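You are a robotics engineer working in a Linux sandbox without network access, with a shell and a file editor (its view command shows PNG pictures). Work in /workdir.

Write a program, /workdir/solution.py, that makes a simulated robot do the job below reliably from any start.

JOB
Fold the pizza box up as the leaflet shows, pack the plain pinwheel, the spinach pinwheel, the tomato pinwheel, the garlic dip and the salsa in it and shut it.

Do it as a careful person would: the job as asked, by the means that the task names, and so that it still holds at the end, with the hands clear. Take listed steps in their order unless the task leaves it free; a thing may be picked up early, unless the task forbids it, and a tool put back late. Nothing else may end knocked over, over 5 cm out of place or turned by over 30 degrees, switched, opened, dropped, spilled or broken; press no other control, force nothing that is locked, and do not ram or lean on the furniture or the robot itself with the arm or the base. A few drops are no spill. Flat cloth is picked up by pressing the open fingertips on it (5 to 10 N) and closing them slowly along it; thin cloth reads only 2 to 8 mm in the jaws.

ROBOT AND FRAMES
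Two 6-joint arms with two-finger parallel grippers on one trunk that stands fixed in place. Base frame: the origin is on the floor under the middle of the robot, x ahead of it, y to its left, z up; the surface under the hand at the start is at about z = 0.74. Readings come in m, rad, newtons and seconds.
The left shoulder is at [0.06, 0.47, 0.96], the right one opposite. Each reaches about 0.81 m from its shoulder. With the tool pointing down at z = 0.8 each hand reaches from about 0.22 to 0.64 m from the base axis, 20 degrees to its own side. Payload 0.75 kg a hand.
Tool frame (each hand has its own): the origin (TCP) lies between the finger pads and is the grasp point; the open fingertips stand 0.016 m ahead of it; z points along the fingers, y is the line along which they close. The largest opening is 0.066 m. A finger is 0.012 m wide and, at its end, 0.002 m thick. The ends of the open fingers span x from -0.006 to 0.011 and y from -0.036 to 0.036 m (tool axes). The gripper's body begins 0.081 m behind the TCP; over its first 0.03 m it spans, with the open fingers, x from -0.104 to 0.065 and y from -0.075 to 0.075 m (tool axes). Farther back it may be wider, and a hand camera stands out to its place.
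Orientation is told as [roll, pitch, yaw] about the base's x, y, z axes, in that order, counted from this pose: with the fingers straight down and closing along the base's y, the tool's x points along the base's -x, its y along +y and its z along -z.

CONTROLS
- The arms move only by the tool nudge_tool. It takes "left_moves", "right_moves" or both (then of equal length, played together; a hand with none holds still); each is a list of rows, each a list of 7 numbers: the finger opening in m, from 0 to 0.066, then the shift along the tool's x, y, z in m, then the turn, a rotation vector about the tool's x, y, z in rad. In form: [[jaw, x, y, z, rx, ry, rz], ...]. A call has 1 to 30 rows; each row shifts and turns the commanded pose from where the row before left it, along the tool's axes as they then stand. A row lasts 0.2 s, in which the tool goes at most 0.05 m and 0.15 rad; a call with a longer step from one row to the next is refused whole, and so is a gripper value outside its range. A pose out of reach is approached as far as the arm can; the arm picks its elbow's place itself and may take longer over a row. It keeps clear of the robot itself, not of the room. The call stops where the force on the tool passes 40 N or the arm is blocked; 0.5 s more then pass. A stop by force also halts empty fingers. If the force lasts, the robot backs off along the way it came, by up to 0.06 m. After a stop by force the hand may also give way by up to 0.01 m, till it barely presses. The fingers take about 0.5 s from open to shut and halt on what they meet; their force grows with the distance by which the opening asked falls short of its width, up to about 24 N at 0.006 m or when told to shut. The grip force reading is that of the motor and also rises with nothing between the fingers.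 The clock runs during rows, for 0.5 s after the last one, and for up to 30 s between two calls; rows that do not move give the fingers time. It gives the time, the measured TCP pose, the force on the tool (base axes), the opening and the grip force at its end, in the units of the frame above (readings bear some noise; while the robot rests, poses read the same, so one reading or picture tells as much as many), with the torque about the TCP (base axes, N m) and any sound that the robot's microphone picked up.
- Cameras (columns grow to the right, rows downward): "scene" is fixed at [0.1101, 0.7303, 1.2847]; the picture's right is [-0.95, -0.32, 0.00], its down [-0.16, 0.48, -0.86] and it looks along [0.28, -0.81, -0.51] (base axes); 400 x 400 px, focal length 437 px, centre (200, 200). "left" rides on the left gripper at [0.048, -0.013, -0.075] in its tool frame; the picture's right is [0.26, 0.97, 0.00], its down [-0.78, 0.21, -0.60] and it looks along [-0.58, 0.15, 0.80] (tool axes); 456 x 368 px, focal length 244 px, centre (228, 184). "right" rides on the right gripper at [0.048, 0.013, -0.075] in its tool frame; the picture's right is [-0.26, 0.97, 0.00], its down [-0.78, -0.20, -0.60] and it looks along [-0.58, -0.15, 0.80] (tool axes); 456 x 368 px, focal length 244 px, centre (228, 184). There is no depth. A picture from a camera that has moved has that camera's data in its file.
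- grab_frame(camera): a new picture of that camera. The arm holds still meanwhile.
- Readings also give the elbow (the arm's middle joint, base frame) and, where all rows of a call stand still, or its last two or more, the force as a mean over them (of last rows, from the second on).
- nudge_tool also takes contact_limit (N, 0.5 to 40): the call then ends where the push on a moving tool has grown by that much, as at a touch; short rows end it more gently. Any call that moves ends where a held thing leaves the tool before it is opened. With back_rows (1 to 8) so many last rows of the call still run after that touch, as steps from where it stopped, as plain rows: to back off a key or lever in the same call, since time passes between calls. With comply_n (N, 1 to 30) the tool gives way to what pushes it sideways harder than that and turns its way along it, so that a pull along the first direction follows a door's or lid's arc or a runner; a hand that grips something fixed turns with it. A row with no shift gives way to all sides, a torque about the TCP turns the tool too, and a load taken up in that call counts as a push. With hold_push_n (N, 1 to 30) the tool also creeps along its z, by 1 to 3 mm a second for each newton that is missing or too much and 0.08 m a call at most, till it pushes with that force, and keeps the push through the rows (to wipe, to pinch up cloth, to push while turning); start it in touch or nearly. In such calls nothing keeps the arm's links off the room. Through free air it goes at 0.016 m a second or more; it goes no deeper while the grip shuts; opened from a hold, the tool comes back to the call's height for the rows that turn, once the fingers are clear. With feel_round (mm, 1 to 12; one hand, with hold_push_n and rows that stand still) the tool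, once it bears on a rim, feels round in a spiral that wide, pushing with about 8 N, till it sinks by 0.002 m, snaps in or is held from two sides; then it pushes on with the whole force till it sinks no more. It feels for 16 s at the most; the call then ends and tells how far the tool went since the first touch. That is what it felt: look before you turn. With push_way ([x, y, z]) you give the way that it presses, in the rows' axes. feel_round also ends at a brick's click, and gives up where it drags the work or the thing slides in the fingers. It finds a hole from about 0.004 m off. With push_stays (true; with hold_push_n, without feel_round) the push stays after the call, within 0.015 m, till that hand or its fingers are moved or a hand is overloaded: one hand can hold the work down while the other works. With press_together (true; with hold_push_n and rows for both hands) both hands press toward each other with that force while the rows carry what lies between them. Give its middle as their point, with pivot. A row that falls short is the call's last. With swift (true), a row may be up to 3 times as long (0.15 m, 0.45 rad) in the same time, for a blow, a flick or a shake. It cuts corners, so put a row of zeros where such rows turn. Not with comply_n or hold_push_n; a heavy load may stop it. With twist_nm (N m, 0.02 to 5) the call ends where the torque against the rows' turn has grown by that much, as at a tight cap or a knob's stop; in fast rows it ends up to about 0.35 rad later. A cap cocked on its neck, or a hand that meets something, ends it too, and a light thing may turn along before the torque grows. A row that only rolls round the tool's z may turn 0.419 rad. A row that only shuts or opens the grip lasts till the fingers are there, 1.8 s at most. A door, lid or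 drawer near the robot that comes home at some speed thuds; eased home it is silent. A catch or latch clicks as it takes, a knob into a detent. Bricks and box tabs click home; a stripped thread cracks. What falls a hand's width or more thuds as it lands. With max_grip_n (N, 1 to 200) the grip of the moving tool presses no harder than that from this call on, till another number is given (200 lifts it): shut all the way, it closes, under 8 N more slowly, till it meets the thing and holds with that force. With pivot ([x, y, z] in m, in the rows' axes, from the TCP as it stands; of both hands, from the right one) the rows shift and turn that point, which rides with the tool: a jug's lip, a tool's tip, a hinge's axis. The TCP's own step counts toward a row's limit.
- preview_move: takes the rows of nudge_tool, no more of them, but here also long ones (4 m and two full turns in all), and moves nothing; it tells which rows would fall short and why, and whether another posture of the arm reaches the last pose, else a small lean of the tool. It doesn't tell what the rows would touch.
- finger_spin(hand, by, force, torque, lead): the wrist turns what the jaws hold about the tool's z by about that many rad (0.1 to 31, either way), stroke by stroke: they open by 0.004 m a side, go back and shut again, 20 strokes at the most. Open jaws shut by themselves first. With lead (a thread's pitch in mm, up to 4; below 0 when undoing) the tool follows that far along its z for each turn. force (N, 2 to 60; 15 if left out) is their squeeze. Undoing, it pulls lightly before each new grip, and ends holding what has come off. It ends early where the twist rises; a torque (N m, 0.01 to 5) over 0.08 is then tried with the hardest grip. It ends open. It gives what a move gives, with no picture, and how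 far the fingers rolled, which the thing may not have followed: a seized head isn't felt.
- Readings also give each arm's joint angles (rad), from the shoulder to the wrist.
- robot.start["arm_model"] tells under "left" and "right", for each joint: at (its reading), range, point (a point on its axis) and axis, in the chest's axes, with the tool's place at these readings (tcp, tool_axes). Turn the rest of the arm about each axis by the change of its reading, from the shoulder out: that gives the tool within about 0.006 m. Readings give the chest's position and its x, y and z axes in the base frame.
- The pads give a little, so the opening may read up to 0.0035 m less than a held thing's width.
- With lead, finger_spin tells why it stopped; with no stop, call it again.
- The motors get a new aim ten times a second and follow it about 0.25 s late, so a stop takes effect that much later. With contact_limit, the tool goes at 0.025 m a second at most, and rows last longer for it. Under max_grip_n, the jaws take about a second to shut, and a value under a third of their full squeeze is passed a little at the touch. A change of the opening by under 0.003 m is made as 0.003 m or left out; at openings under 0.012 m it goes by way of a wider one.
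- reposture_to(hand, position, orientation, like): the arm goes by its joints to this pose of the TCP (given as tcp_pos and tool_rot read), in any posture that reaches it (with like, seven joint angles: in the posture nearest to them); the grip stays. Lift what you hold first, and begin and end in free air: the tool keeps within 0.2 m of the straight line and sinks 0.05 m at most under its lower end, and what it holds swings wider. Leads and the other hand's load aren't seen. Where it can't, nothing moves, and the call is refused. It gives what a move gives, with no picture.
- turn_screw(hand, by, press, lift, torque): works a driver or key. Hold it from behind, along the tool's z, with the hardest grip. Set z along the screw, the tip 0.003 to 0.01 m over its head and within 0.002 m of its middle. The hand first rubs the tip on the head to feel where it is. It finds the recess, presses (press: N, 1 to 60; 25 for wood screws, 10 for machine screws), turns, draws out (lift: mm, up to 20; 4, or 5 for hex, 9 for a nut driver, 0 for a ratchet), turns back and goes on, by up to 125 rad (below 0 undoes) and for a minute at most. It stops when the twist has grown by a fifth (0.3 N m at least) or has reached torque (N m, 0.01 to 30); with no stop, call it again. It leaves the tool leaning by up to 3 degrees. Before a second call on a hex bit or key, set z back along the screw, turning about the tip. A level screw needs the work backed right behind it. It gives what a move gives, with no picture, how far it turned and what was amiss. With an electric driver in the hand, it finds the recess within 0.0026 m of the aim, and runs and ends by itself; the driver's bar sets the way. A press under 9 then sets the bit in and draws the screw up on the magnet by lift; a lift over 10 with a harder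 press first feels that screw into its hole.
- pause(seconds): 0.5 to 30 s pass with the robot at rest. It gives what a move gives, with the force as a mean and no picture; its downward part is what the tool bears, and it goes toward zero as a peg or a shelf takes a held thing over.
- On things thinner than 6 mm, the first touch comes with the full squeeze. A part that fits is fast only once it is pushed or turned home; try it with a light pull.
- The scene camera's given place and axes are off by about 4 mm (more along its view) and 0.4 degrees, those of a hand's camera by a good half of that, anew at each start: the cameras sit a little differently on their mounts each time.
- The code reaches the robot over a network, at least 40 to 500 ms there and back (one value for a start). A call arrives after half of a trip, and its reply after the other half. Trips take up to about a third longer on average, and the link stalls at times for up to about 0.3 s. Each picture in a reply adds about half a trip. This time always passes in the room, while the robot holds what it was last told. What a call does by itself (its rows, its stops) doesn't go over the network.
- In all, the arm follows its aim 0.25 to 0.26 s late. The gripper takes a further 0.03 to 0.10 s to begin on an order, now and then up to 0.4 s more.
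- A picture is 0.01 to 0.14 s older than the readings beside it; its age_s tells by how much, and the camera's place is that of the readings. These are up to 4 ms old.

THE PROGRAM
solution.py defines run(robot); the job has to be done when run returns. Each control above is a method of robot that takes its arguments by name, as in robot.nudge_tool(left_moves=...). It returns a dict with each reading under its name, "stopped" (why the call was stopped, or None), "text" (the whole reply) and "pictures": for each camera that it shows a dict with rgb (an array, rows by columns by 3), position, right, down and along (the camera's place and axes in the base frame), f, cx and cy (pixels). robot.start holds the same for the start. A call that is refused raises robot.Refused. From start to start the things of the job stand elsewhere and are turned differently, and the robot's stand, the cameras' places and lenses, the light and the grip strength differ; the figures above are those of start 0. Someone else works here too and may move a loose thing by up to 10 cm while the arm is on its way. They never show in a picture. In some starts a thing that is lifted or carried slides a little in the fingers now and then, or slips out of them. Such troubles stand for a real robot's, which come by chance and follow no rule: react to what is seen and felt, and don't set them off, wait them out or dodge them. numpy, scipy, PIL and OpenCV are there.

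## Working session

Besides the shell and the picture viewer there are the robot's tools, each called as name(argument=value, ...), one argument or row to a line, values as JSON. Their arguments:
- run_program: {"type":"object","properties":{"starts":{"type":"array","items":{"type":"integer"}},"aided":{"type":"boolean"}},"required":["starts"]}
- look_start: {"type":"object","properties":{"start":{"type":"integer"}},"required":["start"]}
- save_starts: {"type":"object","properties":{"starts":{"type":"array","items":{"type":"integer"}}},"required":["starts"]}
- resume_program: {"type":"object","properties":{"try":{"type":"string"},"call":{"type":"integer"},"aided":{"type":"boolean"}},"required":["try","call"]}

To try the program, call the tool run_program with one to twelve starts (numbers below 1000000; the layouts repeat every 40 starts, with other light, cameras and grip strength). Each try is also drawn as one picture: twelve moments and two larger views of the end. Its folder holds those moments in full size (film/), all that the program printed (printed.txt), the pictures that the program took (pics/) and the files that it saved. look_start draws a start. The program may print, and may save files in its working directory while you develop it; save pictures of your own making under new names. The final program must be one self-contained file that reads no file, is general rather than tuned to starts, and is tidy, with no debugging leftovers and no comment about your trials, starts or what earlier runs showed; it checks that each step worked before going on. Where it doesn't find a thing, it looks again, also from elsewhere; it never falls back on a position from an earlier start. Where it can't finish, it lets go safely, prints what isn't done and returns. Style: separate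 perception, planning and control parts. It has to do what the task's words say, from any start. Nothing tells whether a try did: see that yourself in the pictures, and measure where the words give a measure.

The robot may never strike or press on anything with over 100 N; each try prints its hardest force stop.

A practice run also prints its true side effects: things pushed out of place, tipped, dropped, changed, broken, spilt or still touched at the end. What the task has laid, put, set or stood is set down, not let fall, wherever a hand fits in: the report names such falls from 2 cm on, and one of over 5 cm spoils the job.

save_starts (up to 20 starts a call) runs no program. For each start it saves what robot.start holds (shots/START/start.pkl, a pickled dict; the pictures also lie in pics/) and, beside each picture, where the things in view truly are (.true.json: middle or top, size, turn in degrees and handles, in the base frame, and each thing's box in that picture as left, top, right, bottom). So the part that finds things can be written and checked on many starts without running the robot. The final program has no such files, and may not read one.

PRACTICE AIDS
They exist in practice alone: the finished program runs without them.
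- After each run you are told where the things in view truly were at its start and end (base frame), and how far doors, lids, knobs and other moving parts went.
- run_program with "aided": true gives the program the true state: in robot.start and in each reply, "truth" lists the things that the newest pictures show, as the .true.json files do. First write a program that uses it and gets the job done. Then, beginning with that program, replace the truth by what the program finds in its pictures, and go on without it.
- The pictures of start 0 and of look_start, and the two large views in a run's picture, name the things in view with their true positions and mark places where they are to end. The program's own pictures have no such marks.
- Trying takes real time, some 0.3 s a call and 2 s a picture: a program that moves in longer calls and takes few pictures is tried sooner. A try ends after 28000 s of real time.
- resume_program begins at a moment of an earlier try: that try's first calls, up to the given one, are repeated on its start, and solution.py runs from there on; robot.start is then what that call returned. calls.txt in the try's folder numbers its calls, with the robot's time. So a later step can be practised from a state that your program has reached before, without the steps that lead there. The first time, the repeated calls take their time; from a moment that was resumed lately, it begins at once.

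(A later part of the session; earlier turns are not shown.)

run_program(
  starts=[1,2,5,7,13,16],
  aided=true,
)

```text
start 1: the program ran to its end; ended at 949 s after 396 calls; force stops 2, the hardest at 40 N; side effects: none; picture: runs/063_start1/film.png
truly, at the start (base frame, m): pizza box middle [0.378, -0.132, 0.741], turned 179.0 degrees; plain pinwheel middle [0.497, 0.265, 0.754], turned -84.0 degrees; pizza box inside top [0.378, -0.134, 0.743], turned 179.0 degrees; spinach pinwheel middle [0.413, 0.257, 0.754], turned -14.0 degrees; tomato pinwheel middle [0.328, 0.249, 0.754], turned 56.0 degrees; garlic dip middle [0.466, 0.18, 0.754], turned 96.0 degrees; salsa middle [0.376, 0.171, 0.754], turned 96.0 degrees; pizza box front wall middle [0.381, -0.006, 0.741], turned to -0.0 degrees (shut 90.0, open 0.0); pizza box wall top middle [0.381, 0.022, 0.741], turned to -0.0 degrees (shut 90.0, open 0.0); pizza box inner wall middle [0.382, 0.05, 0.741], turned to 0.0 degrees (shut 90.0, open 0.0); pizza box right front ear middle [0.26, -0.002, 0.741], turned to -0.0 degrees (shut 90.0, open 0.0); pizza box right side middle [0.257, -0.129, 0.741], turned to 0.0 degrees (shut 90.0, open 0.0); pizza box left front ear middle [0.502, -0.007, 0.741], turned to -0.0 degrees (shut 90.0, open 0.0); small orange t-shirt middle [0.422, 0.468, 0.772], its own corners (two of the hem, then the upper outer ends) [[0.501, 0.473, 0.741], [0.429, 0.465, 0.741], [0.372, 0.567, 0.741], [0.477, 0.392, 0.741]], the middle of its top edge [0.338, 0.491, 0.745], 20% lying open; black serving tray middle [0.417, 0.216, 0.746], turned 96.0 degrees; pizza box left side middle [0.499, -0.135, 0.741], turned to 0.0 degrees (shut 90.0, open 0.0)
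truly, at the end (base frame, m): pizza box middle [0.371, -0.1, 0.747], turned 180.0 degrees; plain pinwheel middle [0.497, 0.265, 0.754], turned -84.0 degrees; pizza box inside top [0.371, -0.102, 0.748], turned 180.0 degrees; spinach pinwheel middle [0.413, 0.257, 0.754], turned -14.0 degrees; tomato pinwheel middle [0.328, 0.249, 0.754], turned 56.0 degrees; garlic dip middle [0.466, 0.18, 0.754], turned 96.0 degrees; salsa middle [0.376, 0.171, 0.754], turned 96.0 degrees; pizza box wall top middle [0.374, -0.001, 0.794], turned to 89.2 degrees (shut 90.0, open 0.0); pizza box inner wall middle [0.373, -0.005, 0.77], turned to 90.0 degrees (shut 90.0, open 0.0); pizza box front wall middle [0.373, 0.002, 0.77], turned to 89.4 degrees (shut 90.0, open 0.0); pizza box right side middle [0.276, -0.099, 0.775], turned to 89.2 degrees (shut 90.0, open 0.0); pizza box left side middle [0.469, -0.1, 0.768], turned to 89.2 degrees (shut 90.0, open 0.0); pizza box back wall middle [0.371, -0.226, 0.747], turned to -2.4 degrees (shut 90.0, open 0.0); pizza box right back ear middle [0.274, -0.225, 0.776], turned to -2.6 degrees (shut 90.0, open 0.0); pizza box left back ear middle [0.47, -0.226, 0.769], turned to -2.5 degrees (shut 90.0, open 0.0); pizza box lid middle [0.37, -0.347, 0.746], turned to 1.0 degrees (shut 90.0, open 0.0)
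truly, parts that move: pizza box front wall turns from 90 (shut) to 0 (open) degrees: -0 at the start, -0 to 94.4 on the way, 89.4 at the end; pizza box wall top turns from 90 (shut) to 0 (open) degrees: -0 at the start, -8.7 to 93.1 on the way, 89.2 at the end; pizza box inner wall turns from 90 (shut) to 0 (open) degrees: 0 at the start, -6.6 to 106.7 on the way, 90 at the end; pizza box right front ear turns from 90 (shut) to 0 (open) degrees: -0 at the start, -14.3 to 144.4 on the way, 89.6 at the end; pizza box right side turns from 90 (shut) to 0 (open) degrees: 0 at the start, -0.1 to 142.8 on the way, 89.2 at the end; pizza box left front ear turns from 90 (shut) to 0 (open) degrees: -0 at the start, -18 to 142.6 on the way, 89.6 at the end; pizza box left side turns from 90 (shut) to 0 (open) degrees: 0 at the start, -0.1 to 144.1 on the way, 89.2 at the end; pizza box back wall turns from 90 (shut) to 0 (open) degrees: -0 at the start, -74.8 to 2.7 on the way, -2.4 at the end

start 2: the program ran to its end; ended at 1544 s after 577 calls; force stops 0; side effects: none; picture: runs/063_start2/film.png
truly, at the start (base frame, m): pizza box middle [0.357, -0.082, 0.741], turned -173.0 degrees; plain pinwheel middle [0.402, 0.22, 0.754], turned 67.0 degrees; pizza box inside top [0.358, -0.084, 0.743], turned -173.0 degrees; spinach pinwheel middle [0.48, 0.187, 0.754], turned 137.0 degrees; tomato pinwheel middle [0.559, 0.154, 0.754], turned -153.0 degrees; garlic dip middle [0.47, 0.28, 0.754], turned -113.0 degrees; salsa middle [0.553, 0.246, 0.754], turned -113.0 degrees; pizza box front wall middle [0.342, 0.043, 0.741], turned to -0.0 degrees (shut 90.0, open 0.0); pizza box right side middle [0.237, -0.097, 0.741], turned to 0.0 degrees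 (shut 90.0, open 0.0); pizza box wall top middle [0.339, 0.071, 0.741], turned to -0.0 degrees (shut 90.0, open 0.0); pizza box left side middle [0.478, -0.068, 0.741], turned to 0.0 degrees (shut 90.0, open 0.0); small orange t-shirt middle [0.422, 0.468, 0.772], its own corners (two of the hem, then the upper outer ends) [[0.501, 0.473, 0.741], [0.429, 0.465, 0.741], [0.373, 0.567, 0.741], [0.477, 0.391, 0.741]], the middle of its top edge [0.338, 0.491, 0.745], 20% lying open; pizza box inner wall middle [0.336, 0.098, 0.741], turned to 0.0 degrees (shut 90.0, open 0.0); black serving tray middle [0.496, 0.225, 0.746], turned -113.0 degrees; pizza box back wall middle [0.372, -0.208, 0.741], turned to -0.0 degrees (shut 90.0, open 0.0); pizza box left front ear middle [0.462, 0.059, 0.741], turned to -0.0 degrees (shut 90.0, open 0.0)
truly, at the end (base frame, m): pizza box middle [0.373, -0.104, 0.741], turned -179.0 degrees; plain pinwheel middle [0.41, -0.134, 0.753], turned -31.0 degrees; pizza box inside top [0.373, -0.106, 0.743], turned -179.0 degrees; spinach pinwheel middle [0.328, -0.14, 0.753], turned 129.0 degrees; tomato pinwheel middle [0.368, -0.097, 0.753], turned -158.0 degrees; garlic dip middle [0.408, -0.059, 0.753], turned 139.0 degrees; salsa middle [0.33, -0.057, 0.753], turned 131.0 degrees; pizza box right back ear middle [0.305, -0.203, 0.766], turned to 89.6 degrees (shut 90.0, open 0.0)
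truly, parts that move: pizza box front wall turns from 90 (shut) to 0 (open) degrees: -0 at the start, -0 to 93.2 on the way, 89.4 at the end; pizza box right side turns from 90 (shut) to 0 (open) degrees: 0 at the start, -0.1 to 141.9 on the way, 89.5 at the end; pizza box wall top turns from 90 (shut) to 0 (open) degrees: -0 at the start, -0.1 to 97.7 on the way, 89.1 at the end; pizza box left side turns from 90 (shut) to 0 (open) degrees: 0 at the start, -0.1 to 144.1 on the way, 89.5 at the end; pizza box inner wall turns from 90 (shut) to 0 (open) degrees: 0 at the start, 0 to 107.3 on the way, 90.1 at the end; pizza box back wall turns from 90 (shut) to 0 (open) degrees: -0 at the start, -3 to 90.5 on the way, 90 at the end; pizza box left front ear turns from 90 (shut) to 0 (open) degrees: -0 at the start, -18.1 to 143.4 on the way, 89.6 at the end; pizza box right back ear turns from 90 (shut) to 0 (open) degrees: 0 at the start, -14.5 to 140.2 on the way, 89.6 at the end

start 5: the program ran to its end; ended at 741 s after 298 calls; force stops 1, the hardest at 40 N; side effects: none; picture: runs/063_start5/film.png
truly, at the start (base frame, m): pizza box middle [0.441, -0.214, 0.741], turned -163.0 degrees; plain pinwheel middle [0.486, 0.132, 0.754], turned 80.0 degrees; pizza box inside top [0.442, -0.216, 0.743], turned -163.0 degrees; spinach pinwheel middle [0.57, 0.118, 0.754], turned 150.0 degrees; tomato pinwheel middle [0.654, 0.104, 0.754], turned -140.0 degrees; garlic dip middle [0.539, 0.207, 0.754], turned -100.0 degrees; salsa middle [0.628, 0.191, 0.754], turned -100.0 degrees; pizza box right front ear middle [0.288, -0.127, 0.741], turned to -0.0 degrees (shut 90.0, open 0.0); pizza box front wall middle [0.405, -0.093, 0.741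], turned to -0.0 degrees (shut 90.0, open 0.0); pizza box wall top middle [0.397, -0.067, 0.741], turned to -0.0 degrees (shut 90.0, open 0.0); pizza box right side middle [0.325, -0.249, 0.741], turned to 0.0 degrees (shut 90.0, open 0.0); pizza box inner wall middle [0.389, -0.04, 0.741], turned to 0.0 degrees (shut 90.0, open 0.0); pizza box left front ear middle [0.52, -0.057, 0.741], turned to -0.0 degrees (shut 90.0, open 0.0); pizza box right back ear middle [0.362, -0.369, 0.741], turned to 0.0 degrees (shut 90.0, open 0.0); pizza box left side middle [0.557, -0.179, 0.741], turned to 0.0 degrees (shut 90.0, open 0.0); pizza box back wall middle [0.478, -0.335, 0.741], turned to -0.0 degrees (shut 90.0, open 0.0)
truly, at the end (base frame, m): pizza box middle [0.397, -0.125, 0.742], turned 180.0 degrees; plain pinwheel middle [0.486, 0.132, 0.754], turned 80.0 degrees; pizza box inside top [0.397, -0.127, 0.743], turned 180.0 degrees; spinach pinwheel middle [0.57, 0.118, 0.754], turned 150.0 degrees; tomato pinwheel middle [0.654, 0.104, 0.754], turned -140.0 degrees; garlic dip middle [0.539, 0.207, 0.754], turned -100.0 degrees; salsa middle [0.628, 0.191, 0.754], turned -100.0 degrees; pizza box inner wall middle [0.397, 0.047, 0.778], turned to 0.3 degrees (shut 90.0, open 0.0); pizza box wall top middle [0.397, 0.023, 0.765], turned to 0.4 degrees (shut 90.0, open 0.0); pizza box right side middle [0.296, -0.125, 0.766], turned to 80.6 degrees (shut 90.0, open 0.0); pizza box front wall middle [0.397, -0.002, 0.753], turned to 26.9 degrees (shut 90.0, open 0.0); pizza box right front ear middle [0.325, -0.023, 0.77], turned to 82.6 degrees (shut 90.0, open 0.0); pizza box left front ear middle [0.469, -0.023, 0.77], turned to 80.4 degrees (shut 90.0,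 open 0.0); pizza box right back ear middle [0.295, -0.251, 0.765], turned to -2.5 degrees (shut 90.0, open 0.0); pizza box back wall middle [0.396, -0.252, 0.742], turned to -0.0 degrees (shut 90.0, open 0.0); pizza box left side middle [0.497, -0.126, 0.766], turned to 81.0 degrees (shut 90.0, open 0.0)
truly, parts that move: pizza box right front ear turns from 90 (shut) to 0 (open) degrees: -0 at the start, -14 to 147.6 on the way, 82.6 at the end; pizza box front wall turns from 90 (shut) to 0 (open) degrees: -0 at the start, -0 to 51.7 on the way, 26.9 at the end; pizza box wall top turns from 90 (shut) to 0 (open) degrees: -0 at the start, -0 to 0.5 on the way, 0.4 at the end; pizza box right side turns from 90 (shut) to 0 (open) degrees: 0 at the start, -0.1 to 142.7 on the way, 80.6 at the end; pizza box inner wall turns from 90 (shut) to 0 (open) degrees: 0 at the start, 0 to 0.4 on the way, 0.3 at the end; pizza box left front ear turns from 90 (shut) to 0 (open) degrees: -0 at the start, -19.9 to 141.3 on the way, 80.4 at the end; pizza box right back ear turns from 90 (shut) to 0 (open) degrees: 0 at the start, -16.6 to 46.4 on the way, -2.5 at the end; pizza box left side turns from 90 (shut) to 0 (open) degrees: 0 at the start, -0.4 to 144.8 on the way, 81 at the end

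start 7: the program ran to its end; ended at 1689 s after 612 calls; force stops 1, the hardest at 41 N; side effects: none; picture: runs/063_start7/film.png
truly, at the start (base frame, m): pizza box middle [0.391, -0.166, 0.741], turned -171.0 degrees; plain pinwheel middle [0.412, 0.098, 0.754], turned 103.0 degrees; pizza box inside top [0.392, -0.167, 0.743], turned -171.0 degrees; spinach pinwheel middle [0.494, 0.117, 0.754], turned 173.0 degrees; tomato pinwheel middle [0.577, 0.137, 0.754], turned -117.0 degrees; garlic dip middle [0.432, 0.187, 0.754], turned -77.0 degrees; salsa middle [0.519, 0.207, 0.754], turned -77.0 degrees; pizza box front wall middle [0.373, -0.041, 0.741], turned to -0.0 degrees (shut 90.0, open 0.0); pizza box wall top middle [0.369, -0.013, 0.741], turned to -0.0 degrees (shut 90.0, open 0.0); pizza box inner wall middle [0.365, 0.014, 0.741], turned to 0.0 degrees (shut 90.0, open 0.0); pizza box right front ear middle [0.253, -0.057, 0.741], turned to -0.0 degrees (shut 90.0, open 0.0); pizza box right side middle [0.272, -0.184, 0.741], turned to 0.0 degrees (shut 90.0, open 0.0); pizza box left front ear middle [0.492, -0.022, 0.741], turned to -0.0 degrees (shut 90.0, open 0.0); pizza box left side middle [0.511, -0.148, 0.741], turned to 0.0 degrees (shut 90.0, open 0.0); pizza box back wall middle [0.41, -0.29, 0.741], turned to -0.0 degrees (shut 90.0, open 0.0); pizza box right back ear middle [0.29, -0.308, 0.741], turned to 0.0 degrees (shut 90.0, open 0.0)
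truly, at the end (base frame, m): pizza box middle [0.373, -0.097, 0.741], turned -170.0 degrees; plain pinwheel middle [0.42, -0.126, 0.753], turned 111.0 degrees; pizza box inside top [0.373, -0.098, 0.743], turned -170.0 degrees; spinach pinwheel middle [0.337, -0.142, 0.753], turned 155.0 degrees; tomato pinwheel middle [0.368, -0.091, 0.753], turned -152.0 degrees; garlic dip middle [0.4, -0.047, 0.753], turned -103.0 degrees; salsa middle [0.319, -0.055, 0.753], turned -106.0 degrees; small orange t-shirt middle [0.472, 0.418, 0.772], its own corners (two of the hem, then the upper outer ends) [[0.551, 0.423, 0.741], [0.479, 0.415, 0.741], [0.422, 0.517, 0.741], [0.527, 0.342, 0.741]], the middle of its top edge [0.388, 0.441, 0.745], 20% lying open; pizza box right back ear middle [0.323, -0.206, 0.766], turned to 89.5 degrees (shut 90.0, open 0.0)
truly, parts that move: pizza box front wall turns from 90 (shut) to 0 (open) degrees: -0 at the start, -0 to 92.2 on the way, 89.5 at the end; pizza box wall top turns from 90 (shut) to 0 (open) degrees: -0 at the start, -0 to 97.3 on the way, 82.7 at the end; pizza box inner wall turns from 90 (shut) to 0 (open) degrees: 0 at the start, 0 to 108.9 on the way, 96.4 at the end; pizza box right front ear turns from 90 (shut) to 0 (open) degrees: -0 at the start, -13.9 to 144.4 on the way, 89.6 at the end; pizza box right side turns from 90 (shut) to 0 (open) degrees: 0 at the start, -0.1 to 142.6 on the way, 89.5 at the end; pizza box left front ear turns from 90 (shut) to 0 (open) degrees: -0 at the start, -20.3 to 144.7 on the way, 89.6 at the end; pizza box left side turns from 90 (shut) to 0 (open) degrees: 0 at the start, -0.3 to 144.9 on the way, 89.5 at the end; pizza box back wall turns from 90 (shut) to 0 (open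) degrees: -0 at the start, -2.9 to 90.5 on the way, 88.4 at the end

start 13: the program ran to its end; ended at 930 s after 267 calls; force stops 0; side effects: none; picture: runs/063_start13/film.png
truly, at the start (base frame, m): pizza box middle [0.446, -0.238, 0.741], turned -150.0 degrees; plain pinwheel middle [0.308, 0.061, 0.754], turned 82.0 degrees; pizza box inside top [0.447, -0.24, 0.743], turned -150.0 degrees; spinach pinwheel middle [0.392, 0.049, 0.754], turned 152.0 degrees; tomato pinwheel middle [0.476, 0.037, 0.754], turned -138.0 degrees; garlic dip middle [0.359, 0.137, 0.754], turned -98.0 degrees; salsa middle [0.448, 0.124, 0.754], turned -98.0 degrees; pizza box right side middle [0.341, -0.298, 0.741], turned to 0.0 degrees (shut 90.0, open 0.0); pizza box right front ear middle [0.278, -0.188, 0.741], turned to -0.0 degrees (shut 90.0, open 0.0); pizza box front wall middle [0.384, -0.129, 0.741], turned to -0.0 degrees (shut 90.0, open 0.0); pizza box wall top middle [0.37, -0.104, 0.741], turned to -0.0 degrees (shut 90.0, open 0.0); pizza box inner wall middle [0.356, -0.081, 0.741], turned to 0.0 degrees (shut 90.0, open 0.0); black serving tray middle [0.398, 0.09, 0.746], turned -98.0 degrees; pizza box right back ear middle [0.404, -0.407, 0.741], turned to 0.0 degrees (shut 90.0, open 0.0); pizza box back wall middle [0.509, -0.348, 0.741], turned to -0.0 degrees (shut 90.0, open 0.0); pizza box left side middle [0.551, -0.178, 0.741], turned to 0.0 degrees (shut 90.0, open 0.0)
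truly, at the end (base frame, m): pizza box middle [0.396, -0.244, 0.742], turned -169.0 degrees; plain pinwheel middle [0.309, 0.063, 0.754], turned 83.0 degrees; pizza box inside top [0.397, -0.246, 0.743], turned -169.0 degrees; spinach pinwheel middle [0.393, 0.053, 0.754], turned 153.0 degrees; tomato pinwheel middle [0.478, 0.042, 0.754], turned -137.0 degrees; garlic dip middle [0.359, 0.14, 0.754], turned -97.0 degrees; salsa middle [0.448, 0.128, 0.754], turned -97.0 degrees; pizza box inner wall middle [0.364, -0.075, 0.778], turned to 0.2 degrees (shut 90.0, open 0.0); pizza box wall top middle [0.368, -0.099, 0.765], turned to 0.8 degrees (shut 90.0, open 0.0); pizza box front wall middle [0.373, -0.123, 0.753], turned to 26.9 degrees (shut 90.0, open 0.0); pizza box right front ear middle [0.307, -0.158, 0.77], turned to 82.9 degrees (shut 90.0, open 0.0); pizza box left front ear middle [0.448, -0.131, 0.77], turned to 84.3 degrees (shut 90.0, open 0.0); pizza box left side middle [0.495, -0.225, 0.766], turned to 81.0 degrees (shut 90.0, open 0.0); black serving tray middle [0.399, 0.095, 0.746], turned -97.0 degrees; pizza box right side middle [0.298, -0.263, 0.766], turned to 81.1 degrees (shut 90.0, open 0.0); pizza box left back ear middle [0.52, -0.348, 0.765], turned to -3.1 degrees (shut 90.0, open 0.0)
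truly, parts that move: pizza box right side turns from 90 (shut) to 0 (open) degrees: 0 at the start, -0.4 to 143.4 on the way, 81.1 at the end; pizza box right front ear turns from 90 (shut) to 0 (open) degrees: -0 at the start, -16.3 to 146.9 on the way, 82.9 at the end; pizza box front wall turns from 90 (shut) to 0 (open) degrees: -0 at the start, -0 to 51.8 on the way, 26.9 at the end; pizza box wall top turns from 90 (shut) to 0 (open) degrees: -0 at the start, -0 to 0.8 on the way, 0.8 at the end; pizza box inner wall turns from 90 (shut) to 0 (open) degrees: 0 at the start, 0 to 0.3 on the way, 0.2 at the end; pizza box right back ear turns from 90 (shut) to 0 (open) degrees: 0 at the start, -18.3 to 46.4 on the way, -2.6 at the end; pizza box back wall turns from 90 (shut) to 0 (open) degrees: -0 at the start, -2.9 to 1.2 on the way, -0.1 at the end; pizza box left side turns from 90 (shut) to 0 (open) degrees: 0 at the start, -0.1 to 144.6 on the way, 81 at the end

start 16: the program ran to its end; ended at 605 s after 239 calls; force stops 0; side effects: none; picture: runs/063_start16/film.png
truly, at the start (base frame, m): pizza box middle [0.352, -0.083, 0.741], turned -179.0 degrees; plain pinwheel middle [0.496, 0.286, 0.754], turned -86.0 degrees; pizza box inside top [0.352, -0.084, 0.743], turned -179.0 degrees; spinach pinwheel middle [0.411, 0.281, 0.754], turned -16.0 degrees; tomato pinwheel middle [0.327, 0.276, 0.754], turned 54.0 degrees; garlic dip middle [0.461, 0.202, 0.754], turned 94.0 degrees; salsa middle [0.372, 0.196, 0.754], turned 94.0 degrees; pizza box right side middle [0.23, -0.086, 0.741], turned to 0.0 degrees (shut 90.0, open 0.0); pizza box front wall middle [0.348, 0.044, 0.741], turned to -0.0 degrees (shut 90.0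, open 0.0); small orange t-shirt middle [0.372, 0.518, 0.772], its own corners (two of the hem, then the upper outer ends) [[0.451, 0.523, 0.741], [0.379, 0.515, 0.741], [0.322, 0.617, 0.741], [0.427, 0.441, 0.741]], the middle of its top edge [0.288, 0.541, 0.745], 20% lying open; pizza box wall top middle [0.348, 0.071, 0.741], turned to -0.0 degrees (shut 90.0, open 0.0); black serving tray middle [0.414, 0.24, 0.746], turned 94.0 degrees; pizza box inner wall middle [0.347, 0.099, 0.741], turned to 0.0 degrees (shut 90.0, open 0.0); pizza box right back ear middle [0.234, -0.211, 0.741], turned to 0.0 degrees (shut 90.0, open 0.0); pizza box back wall middle [0.355, -0.209, 0.741], turned to -0.0 degrees (shut 90.0, open 0.0); pizza box left side middle [0.473, -0.08, 0.741], turned to 0.0 degrees (shut 90.0, open 0.0)
truly, at the end (base frame, m): pizza box middle [0.348, -0.222, 0.742], turned 175.0 degrees; plain pinwheel middle [0.496, 0.286, 0.754], turned -86.0 degrees; pizza box inside top [0.347, -0.223, 0.743], turned 175.0 degrees; spinach pinwheel middle [0.411, 0.281, 0.754], turned -16.0 degrees; tomato pinwheel middle [0.327, 0.276, 0.754], turned 54.0 degrees; garlic dip middle [0.461, 0.202, 0.754], turned 94.0 degrees; salsa middle [0.372, 0.196, 0.754], turned 94.0 degrees; pizza box right front ear middle [0.256, -0.086, 0.766], turned to -6.7 degrees (shut 90.0, open 0.0); pizza box wall top middle [0.361, -0.068, 0.742], turned to 0.1 degrees (shut 90.0, open 0.0); pizza box front wall middle [0.358, -0.096, 0.742], turned to 0.0 degrees (shut 90.0, open 0.0); pizza box inner wall middle [0.363, -0.041, 0.742], turned to 0.4 degrees (shut 90.0, open 0.0); pizza box right side middle [0.249, -0.213, 0.766], turned to 83.9 degrees (shut 90.0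, open 0.0); pizza box left front ear middle [0.428, -0.125, 0.77], turned to 80.6 degrees (shut 90.0, open 0.0); pizza box left side middle [0.448, -0.23, 0.766], turned to 80.5 degrees (shut 90.0, open 0.0); pizza box right back ear middle [0.237, -0.338, 0.766], turned to -2.8 degrees (shut 90.0, open 0.0); pizza box back wall middle [0.337, -0.348, 0.742], turned to -0.0 degrees (shut 90.0, open 0.0)
truly, parts that move: pizza box right side turns from 90 (shut) to 0 (open) degrees: 0 at the start, -0.2 to 144.1 on the way, 83.9 at the end; pizza box front wall turns from 90 (shut) to 0 (open) degrees: -0 at the start, -0 to 1 on the way, 0 at the end; pizza box wall top turns from 90 (shut) to 0 (open) degrees: -0 at the start, -0 to 0.3 on the way, 0.1 at the end; pizza box inner wall turns from 90 (shut) to 0 (open) degrees: 0 at the start, 0 to 0.4 on the way, 0.4 at the end; pizza box right back ear turns from 90 (shut) to 0 (open) degrees: 0 at the start, -20 to 49.2 on the way, -2.8 at the end; pizza box back wall turns from 90 (shut) to 0 (open) degrees: -0 at the start, -1.6 to 0.5 on the way, -0 at the end; pizza box left side turns from 90 (shut) to 0 (open) degrees: 0 at the start, -0.2 to 145.3 on the way, 80.5 at the end; pizza box left front ear turns from 90 (shut) to 0 (open) degrees: -0 at the start, -21.4 to 144.8 on the way, 80.6 at the end
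```

```bash
cd /workdir && wc -l src/*.py dev/*.py && for s in 2 7; do echo "=== $s"; tail -n 30 runs/063_start$s/out.txt | cut -c1-220; done
```

```text
   239 src/a_model.py
   616 src/b_see.py
   284 src/c_plan.py
   249 src/c_plan2.py
   141 src/c_plan3.py
   181 src/d_arm.py
   155 src/e_work.py
   408 src/f_job.py
    24 dev/bias.py
   101 dev/ctl.py
    20 dev/e1.py
    29 dev/e10.py
    32 dev/e11.py
    19 dev/e2.py
    23 dev/e3.py
    26 dev/e4.py
    27 dev/e5.py
    24 dev/e6.py
    33 dev/e7.py
    27 dev/e8.py
    27 dev/e9.py
     6 dev/ed.py
    12 dev/f1.py
    27 dev/f2.py
    25 dev/f3.py
    10 dev/f4.py
    19 dev/f5.py
    12 dev/f6.py
    14 dev/f7.py
     7 dev/f8.py
    91 dev/flatfit.py
    19 dev/g1.py
     9 dev/h1.py
    18 dev/h10.py
    11 dev/h11.py
    22 dev/h12.py
    11 dev/h2.py
     9 dev/h3.py
    19 dev/h4.py
    12 dev/h5.py
     9 dev/h6.py
    40 dev/h7.py
    19 dev/h8.py
    18 dev/h9.py
   164 dev/harness.py
    45 dev/kin.py
    43 dev/lib.py
    13 dev/mk.py
    12 dev/mont.py
    10 dev/moves.py
    24 dev/outl.py
   127 dev/p.py
    14 dev/shots.py
    18 dev/show.py
    13 dev/two.py
  3607 total
=== 2
373 == handling[(far wing, 22, -54, 1, -65, None), bend] hold_down[left, (0, 10, 1.3), 32, 100, 66.0] spare 14 t=971 [371 -101 0.1d] BW=25 FBE=86 NBE=82
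391 == handling[(far wing, 26, 0, 1, 0, 84), bend] hold_down[left, (0, 10, 1.3), 32, 100, 66.0] spare 14 t=1051 [371 -104 -0.1d] BW=25 FBE=86 FWi=63 NBE=82
406 == handling[(near wing, 22, 54, 1, 90, None), bend] hold_down[left, (0, 10, 1.3), 32, 100, 66.0] spare 7 t=1125 [372 -105 -0.3d] BW=24 FBE=86 FWi=84 NBE=82
422 == handling[(near wing, 26, 0, 1, 0, 84), bend] hold_down[left, (0, 10, 1.3), 32, 100, 66.0] spare 14 t=1166 [373 -108 -0.1d] BW=24 L=-3 FL=-10 FBE=86 FWi=84 NBE=82 NWi=62
438 == handling[(flap, 20, 0, 1, 0, None), bend] hold_down[left, (-30, 38, 1.3), 32, 90, 66.0] spare 14 t=1214 [373 -109 0.0d] BW=25 L=-3 FL=-10 FBE=86 FWi=84 NBE=82 NWi=83
454 DONE e t=1260 [374 -110 0.4d] BW=26 FL=82 FBE=86 FWi=84 NBE=82 NWi=83 
455 == lid_push[False, 0, 0] hold_down[left, (0, 10, 1.3), 32, 100, 66.0] spare 14 t=1262 [374 -110 0.4d] BW=26 FL=82 FBE=86 FWi=84 NBE=82 NWi=83
461   #101 r uncl m107 s0.0 z0 err -1 -1 0.1d WT=89-3~1 IW=90+4~1 BW=23+4~1 L=-2-4~2 FWi=84-6~1
471 DONE f t=1308 [373 -110 0.3d] BW=39 L=7 FL=82 FBE=87 FWi=84 NBE=85 NWi=83 
475   #105 l uncl m0 s0.0 z0 err -1 7 0.5d WT=89-3~1 IW=90+4~1 BW=39-3~1 L=7+3~1 FWi=84-5~2 NBE=85-6~5
477   #106 l uncl m33 s0.0 z1 err -1 6 0.4d WT=89-3~1 IW=90+4~1 FWi=84-5~2 NBE=85-6~5
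477 == ferry plain pinwheel t=1321
479   #107 l uncl m0 s0.0 z0 err -1 7 0.5d WT=89-3~1 IW=90+4~1 BW=39-3~1 L=7+3~1 FWi=84-5~2 NBE=85-6~5
     pl[36 -31 13] sp(480 187 14) to(559 154 14) ga(470 280 14) sa(553 246 14)
490 == ferry spinach pinwheel t=1349
     pl[36 -30 13] sp[-46 -35 13] to(559 154 14) ga(470 280 14) sa(553 246 14)
503 == ferry tomato pinwheel t=1375
     pl[36 -30 13] sp[-46 -35 13] to[-5 7 13] ga(470 280 14) sa(553 246 14)
516 == ferry garlic dip t=1397
518   #116 l uncl m0 s0.0 z0 err 1 3 0.5d WT=89-3~1 IW=90+4~1 FWi=84-4~0 NBE=85-5~5
     pl[37 -30 13] sp[-46 -35 13] to[-5 7 13] ga[35 45 13] sa(553 246 14)
530 == ferry salsa t=1426
532   #119 l uncl m0 s0.0 z0 err 1 3 -0.1d WT=89-3~1 IW=90+4~1 FWi=84-4~0 NBE=85-5~5
     pl[37 -30 13] sp[-45 -36 13] to[-5 7 13] ga[35 45 13] sa[-43 47 13]
545 DONE g t=1450 [371 -109 0.6d] BW=39 L=7 FL=82 FBE=87 FWi=84 NBE=85 NWi=83 pl[37 -30 13] sp[-45 -36 13] to[-5 7 13] ga[35 45 13] sa[-43 47 13]
546 == lid_push[True, 0, 0] flap_tuck[0, 36] spare 14 t=1452 [371 -109 0.6d] BW=39 L=7 FL=82 FBE=87 FWi=84 NBE=85 NWi=83
551   #124 r uncl m112 s0.0 z3 err 1 2 0.0d WT=89-3~1 IW=90+4~1 FWi=84-4~0 NBE=85-5~5
564 == hold_down[(0, 45, 49), 10, -90, 66.0]  spare 14 t=1498 [373 -104 0.6d] BW=90 L=92 FL=88 FBE=87 FWi=84 NBE=90 NWi=88
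573 DONE h t=1534 [373 -104 0.9d] BW=90 L=92 FL=88 FBE=87 FWi=88 NBE=90 NWi=88 pl[36 -31 13] sp[-46 -36 13] to[-5 7 13] ga[35 44 13] sa[-43 47 13]
END [373 -104 1.0d] BW=90 L=92 FL=88 FBE=87 FWi=88 NBE=90 NWi=88
=== 7
379 == handling[(front wall, 27, 0, -1, 0, None), tip]  spare 14 t=924 [372 -101 0.2d] FBE=85 NBE=81
389 == handling[(far wing, 22, -54, 1, -65, None), bend] hold_down[left, (0, 10, 1.3), 32, 100, 66.0] spare 14 t=991 [370 -103 0.5d] BW=25 FBE=86 NBE=82
406 == handling[(far wing, 26, 0, 1, 0, 84), bend] hold_down[left, (0, 10, 1.3), 32, 100, 66.0] spare 14 t=1070 [370 -104 -0.1d] BW=25 FBE=86 FWi=63 NBE=82
421 == handling[(near wing, 22, 54, 1, 90, None), bend] hold_down[left, (0, 10, 1.3), 32, 100, 66.0] spare 14 t=1142 [371 -104 0.6d] BW=22 L=2 FBE=86 FWi=86 NBE=82
436 == handling[(near wing, 26, 0, 1, 0, 84), bend] hold_down[left, (0, 10, 1.3), 32, 100, 66.0] spare 14 t=1211 [371 -106 0.0d] BW=22 FL=-7 FBE=86 FWi=86 NBE=81 NWi=62
451 == handling[(front wall, 27, 55, 1, 0, None), slide]  spare 14 t=1287 [371 -107 -0.1d] BW=23 FL=-7 FBE=86 FWi=86 NBE=81 NWi=84
461 == handling[(front wall, 27, 55, 1, 0, None), slide]  spare 14 t=1346 [401 -70 19.9d] BW=22 FL=-7 FBE=86 FWi=86 NBE=81 NWi=84
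469 == handling[(flap, 20, 0, 1, 0, None), bend] hold_down[left, (-30, 38, 1.3), 32, 90, 66.0] spare 14 t=1370 [376 -98 9.7d] BW=22 FL=-7 FBE=86 FWi=86 NBE=81 NWi=84
486 DONE e t=1425 [378 -100 9.7d] BW=21 FL=83 FBE=86 FWi=86 NBE=81 NWi=84 
487 == lid_push[False, 0, 0] hold_down[left, (0, 10, 1.3), 32, 100, 66.0] spare 14 t=1426 [378 -100 9.7d] BW=21 FL=83 FBE=86 FWi=86 NBE=81 NWi=84
493   #112 r uncl m52 s0.2 z0 err 3 -3 0.1d WT=82+4~1 IW=97-3~1 BW=21+3~1 L=1-3~2 FWi=86-4~1 NWi=84-4~2
501 DONE f t=1466 [379 -101 9.9d] BW=21 L=9 FL=83 FBE=86 FWi=86 NBE=84 NWi=84 
505 == ferry plain pinwheel t=1476
     pl[38 -38 13] sp(490 131 14) to(573 144 14) ga(433 204 14) sa(522 220 14)
519 == ferry spinach pinwheel t=1503
521   #119 l uncl m41 s0.0 z0 err 4 -1 -0.1d WT=82+4~1 IW=97-3~1 FWi=86-4~1 NBE=84-6~5 NWi=84-3~2
     pl[40 -38 13] sp[-44 -38 13] to(573 144 14) ga(433 204 14) sa(522 220 14)
534 == ferry tomato pinwheel t=1530
536   #122 l uncl m0 s0.0 z0 err 8 -1 -0.4d WT=82+4~1 IW=97-3~1 FWi=86-4~1 NBE=84-5~5 NWi=84-4~1
     pl[40 -38 13] sp[-44 -38 13] to[-5 7 13] ga(433 204 14) sa(522 220 14)
549 == ferry garlic dip t=1554
     pl[40 -38 13] sp[-44 -38 13] to[-5 7 13] ga[35 43 13] sa(522 220 14)
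563 == ferry salsa t=1577
565   #128 l uncl m0 s0.0 z0 err 3 -1 -0.2d WT=82+4~1 IW=97-3~1 FL=83-4~1 FWi=86-5~1 NBE=84-5~9 NWi=84-3~1
     pl[41 -38 13] sp[-44 -39 13] to[-3 6 13] ga[36 42 13] sa[-45 50 13]
578 DONE g t=1598 [371 -101 11.1d] BW=39 L=9 FL=83 FBE=86 FWi=86 NBE=84 NWi=84 pl[41 -38 13] sp[-44 -39 13] to[-3 6 13] ga[36 42 13] sa[-45 50 13]
579 == lid_push[True, 0, 0] flap_tuck[0, 36] spare 14 t=1599 [371 -101 11.1d] BW=39 L=9 FL=83 FBE=86 FWi=86 NBE=84 NWi=84
598 == hold_down[(0, 45, 49), 10, -90, 66.0]  spare 14 t=1646 [373 -97 10.2d] BW=39 L=92 FL=88 FBE=86 FWi=86 NBE=90 NWi=88
609 DONE h t=1682 [373 -97 10.4d] BW=88 L=94 FL=86 FBE=90 FWi=88 NBE=90 NWi=88 pl[41 -37 13] sp[-44 -38 13] to[-4 6 13] ga[35 44 13] sa[-46 51 13]
END [373 -97 10.0d] BW=88 L=94 FL=86 FBE=90 FWi=88 NBE=90 NWi=88
```

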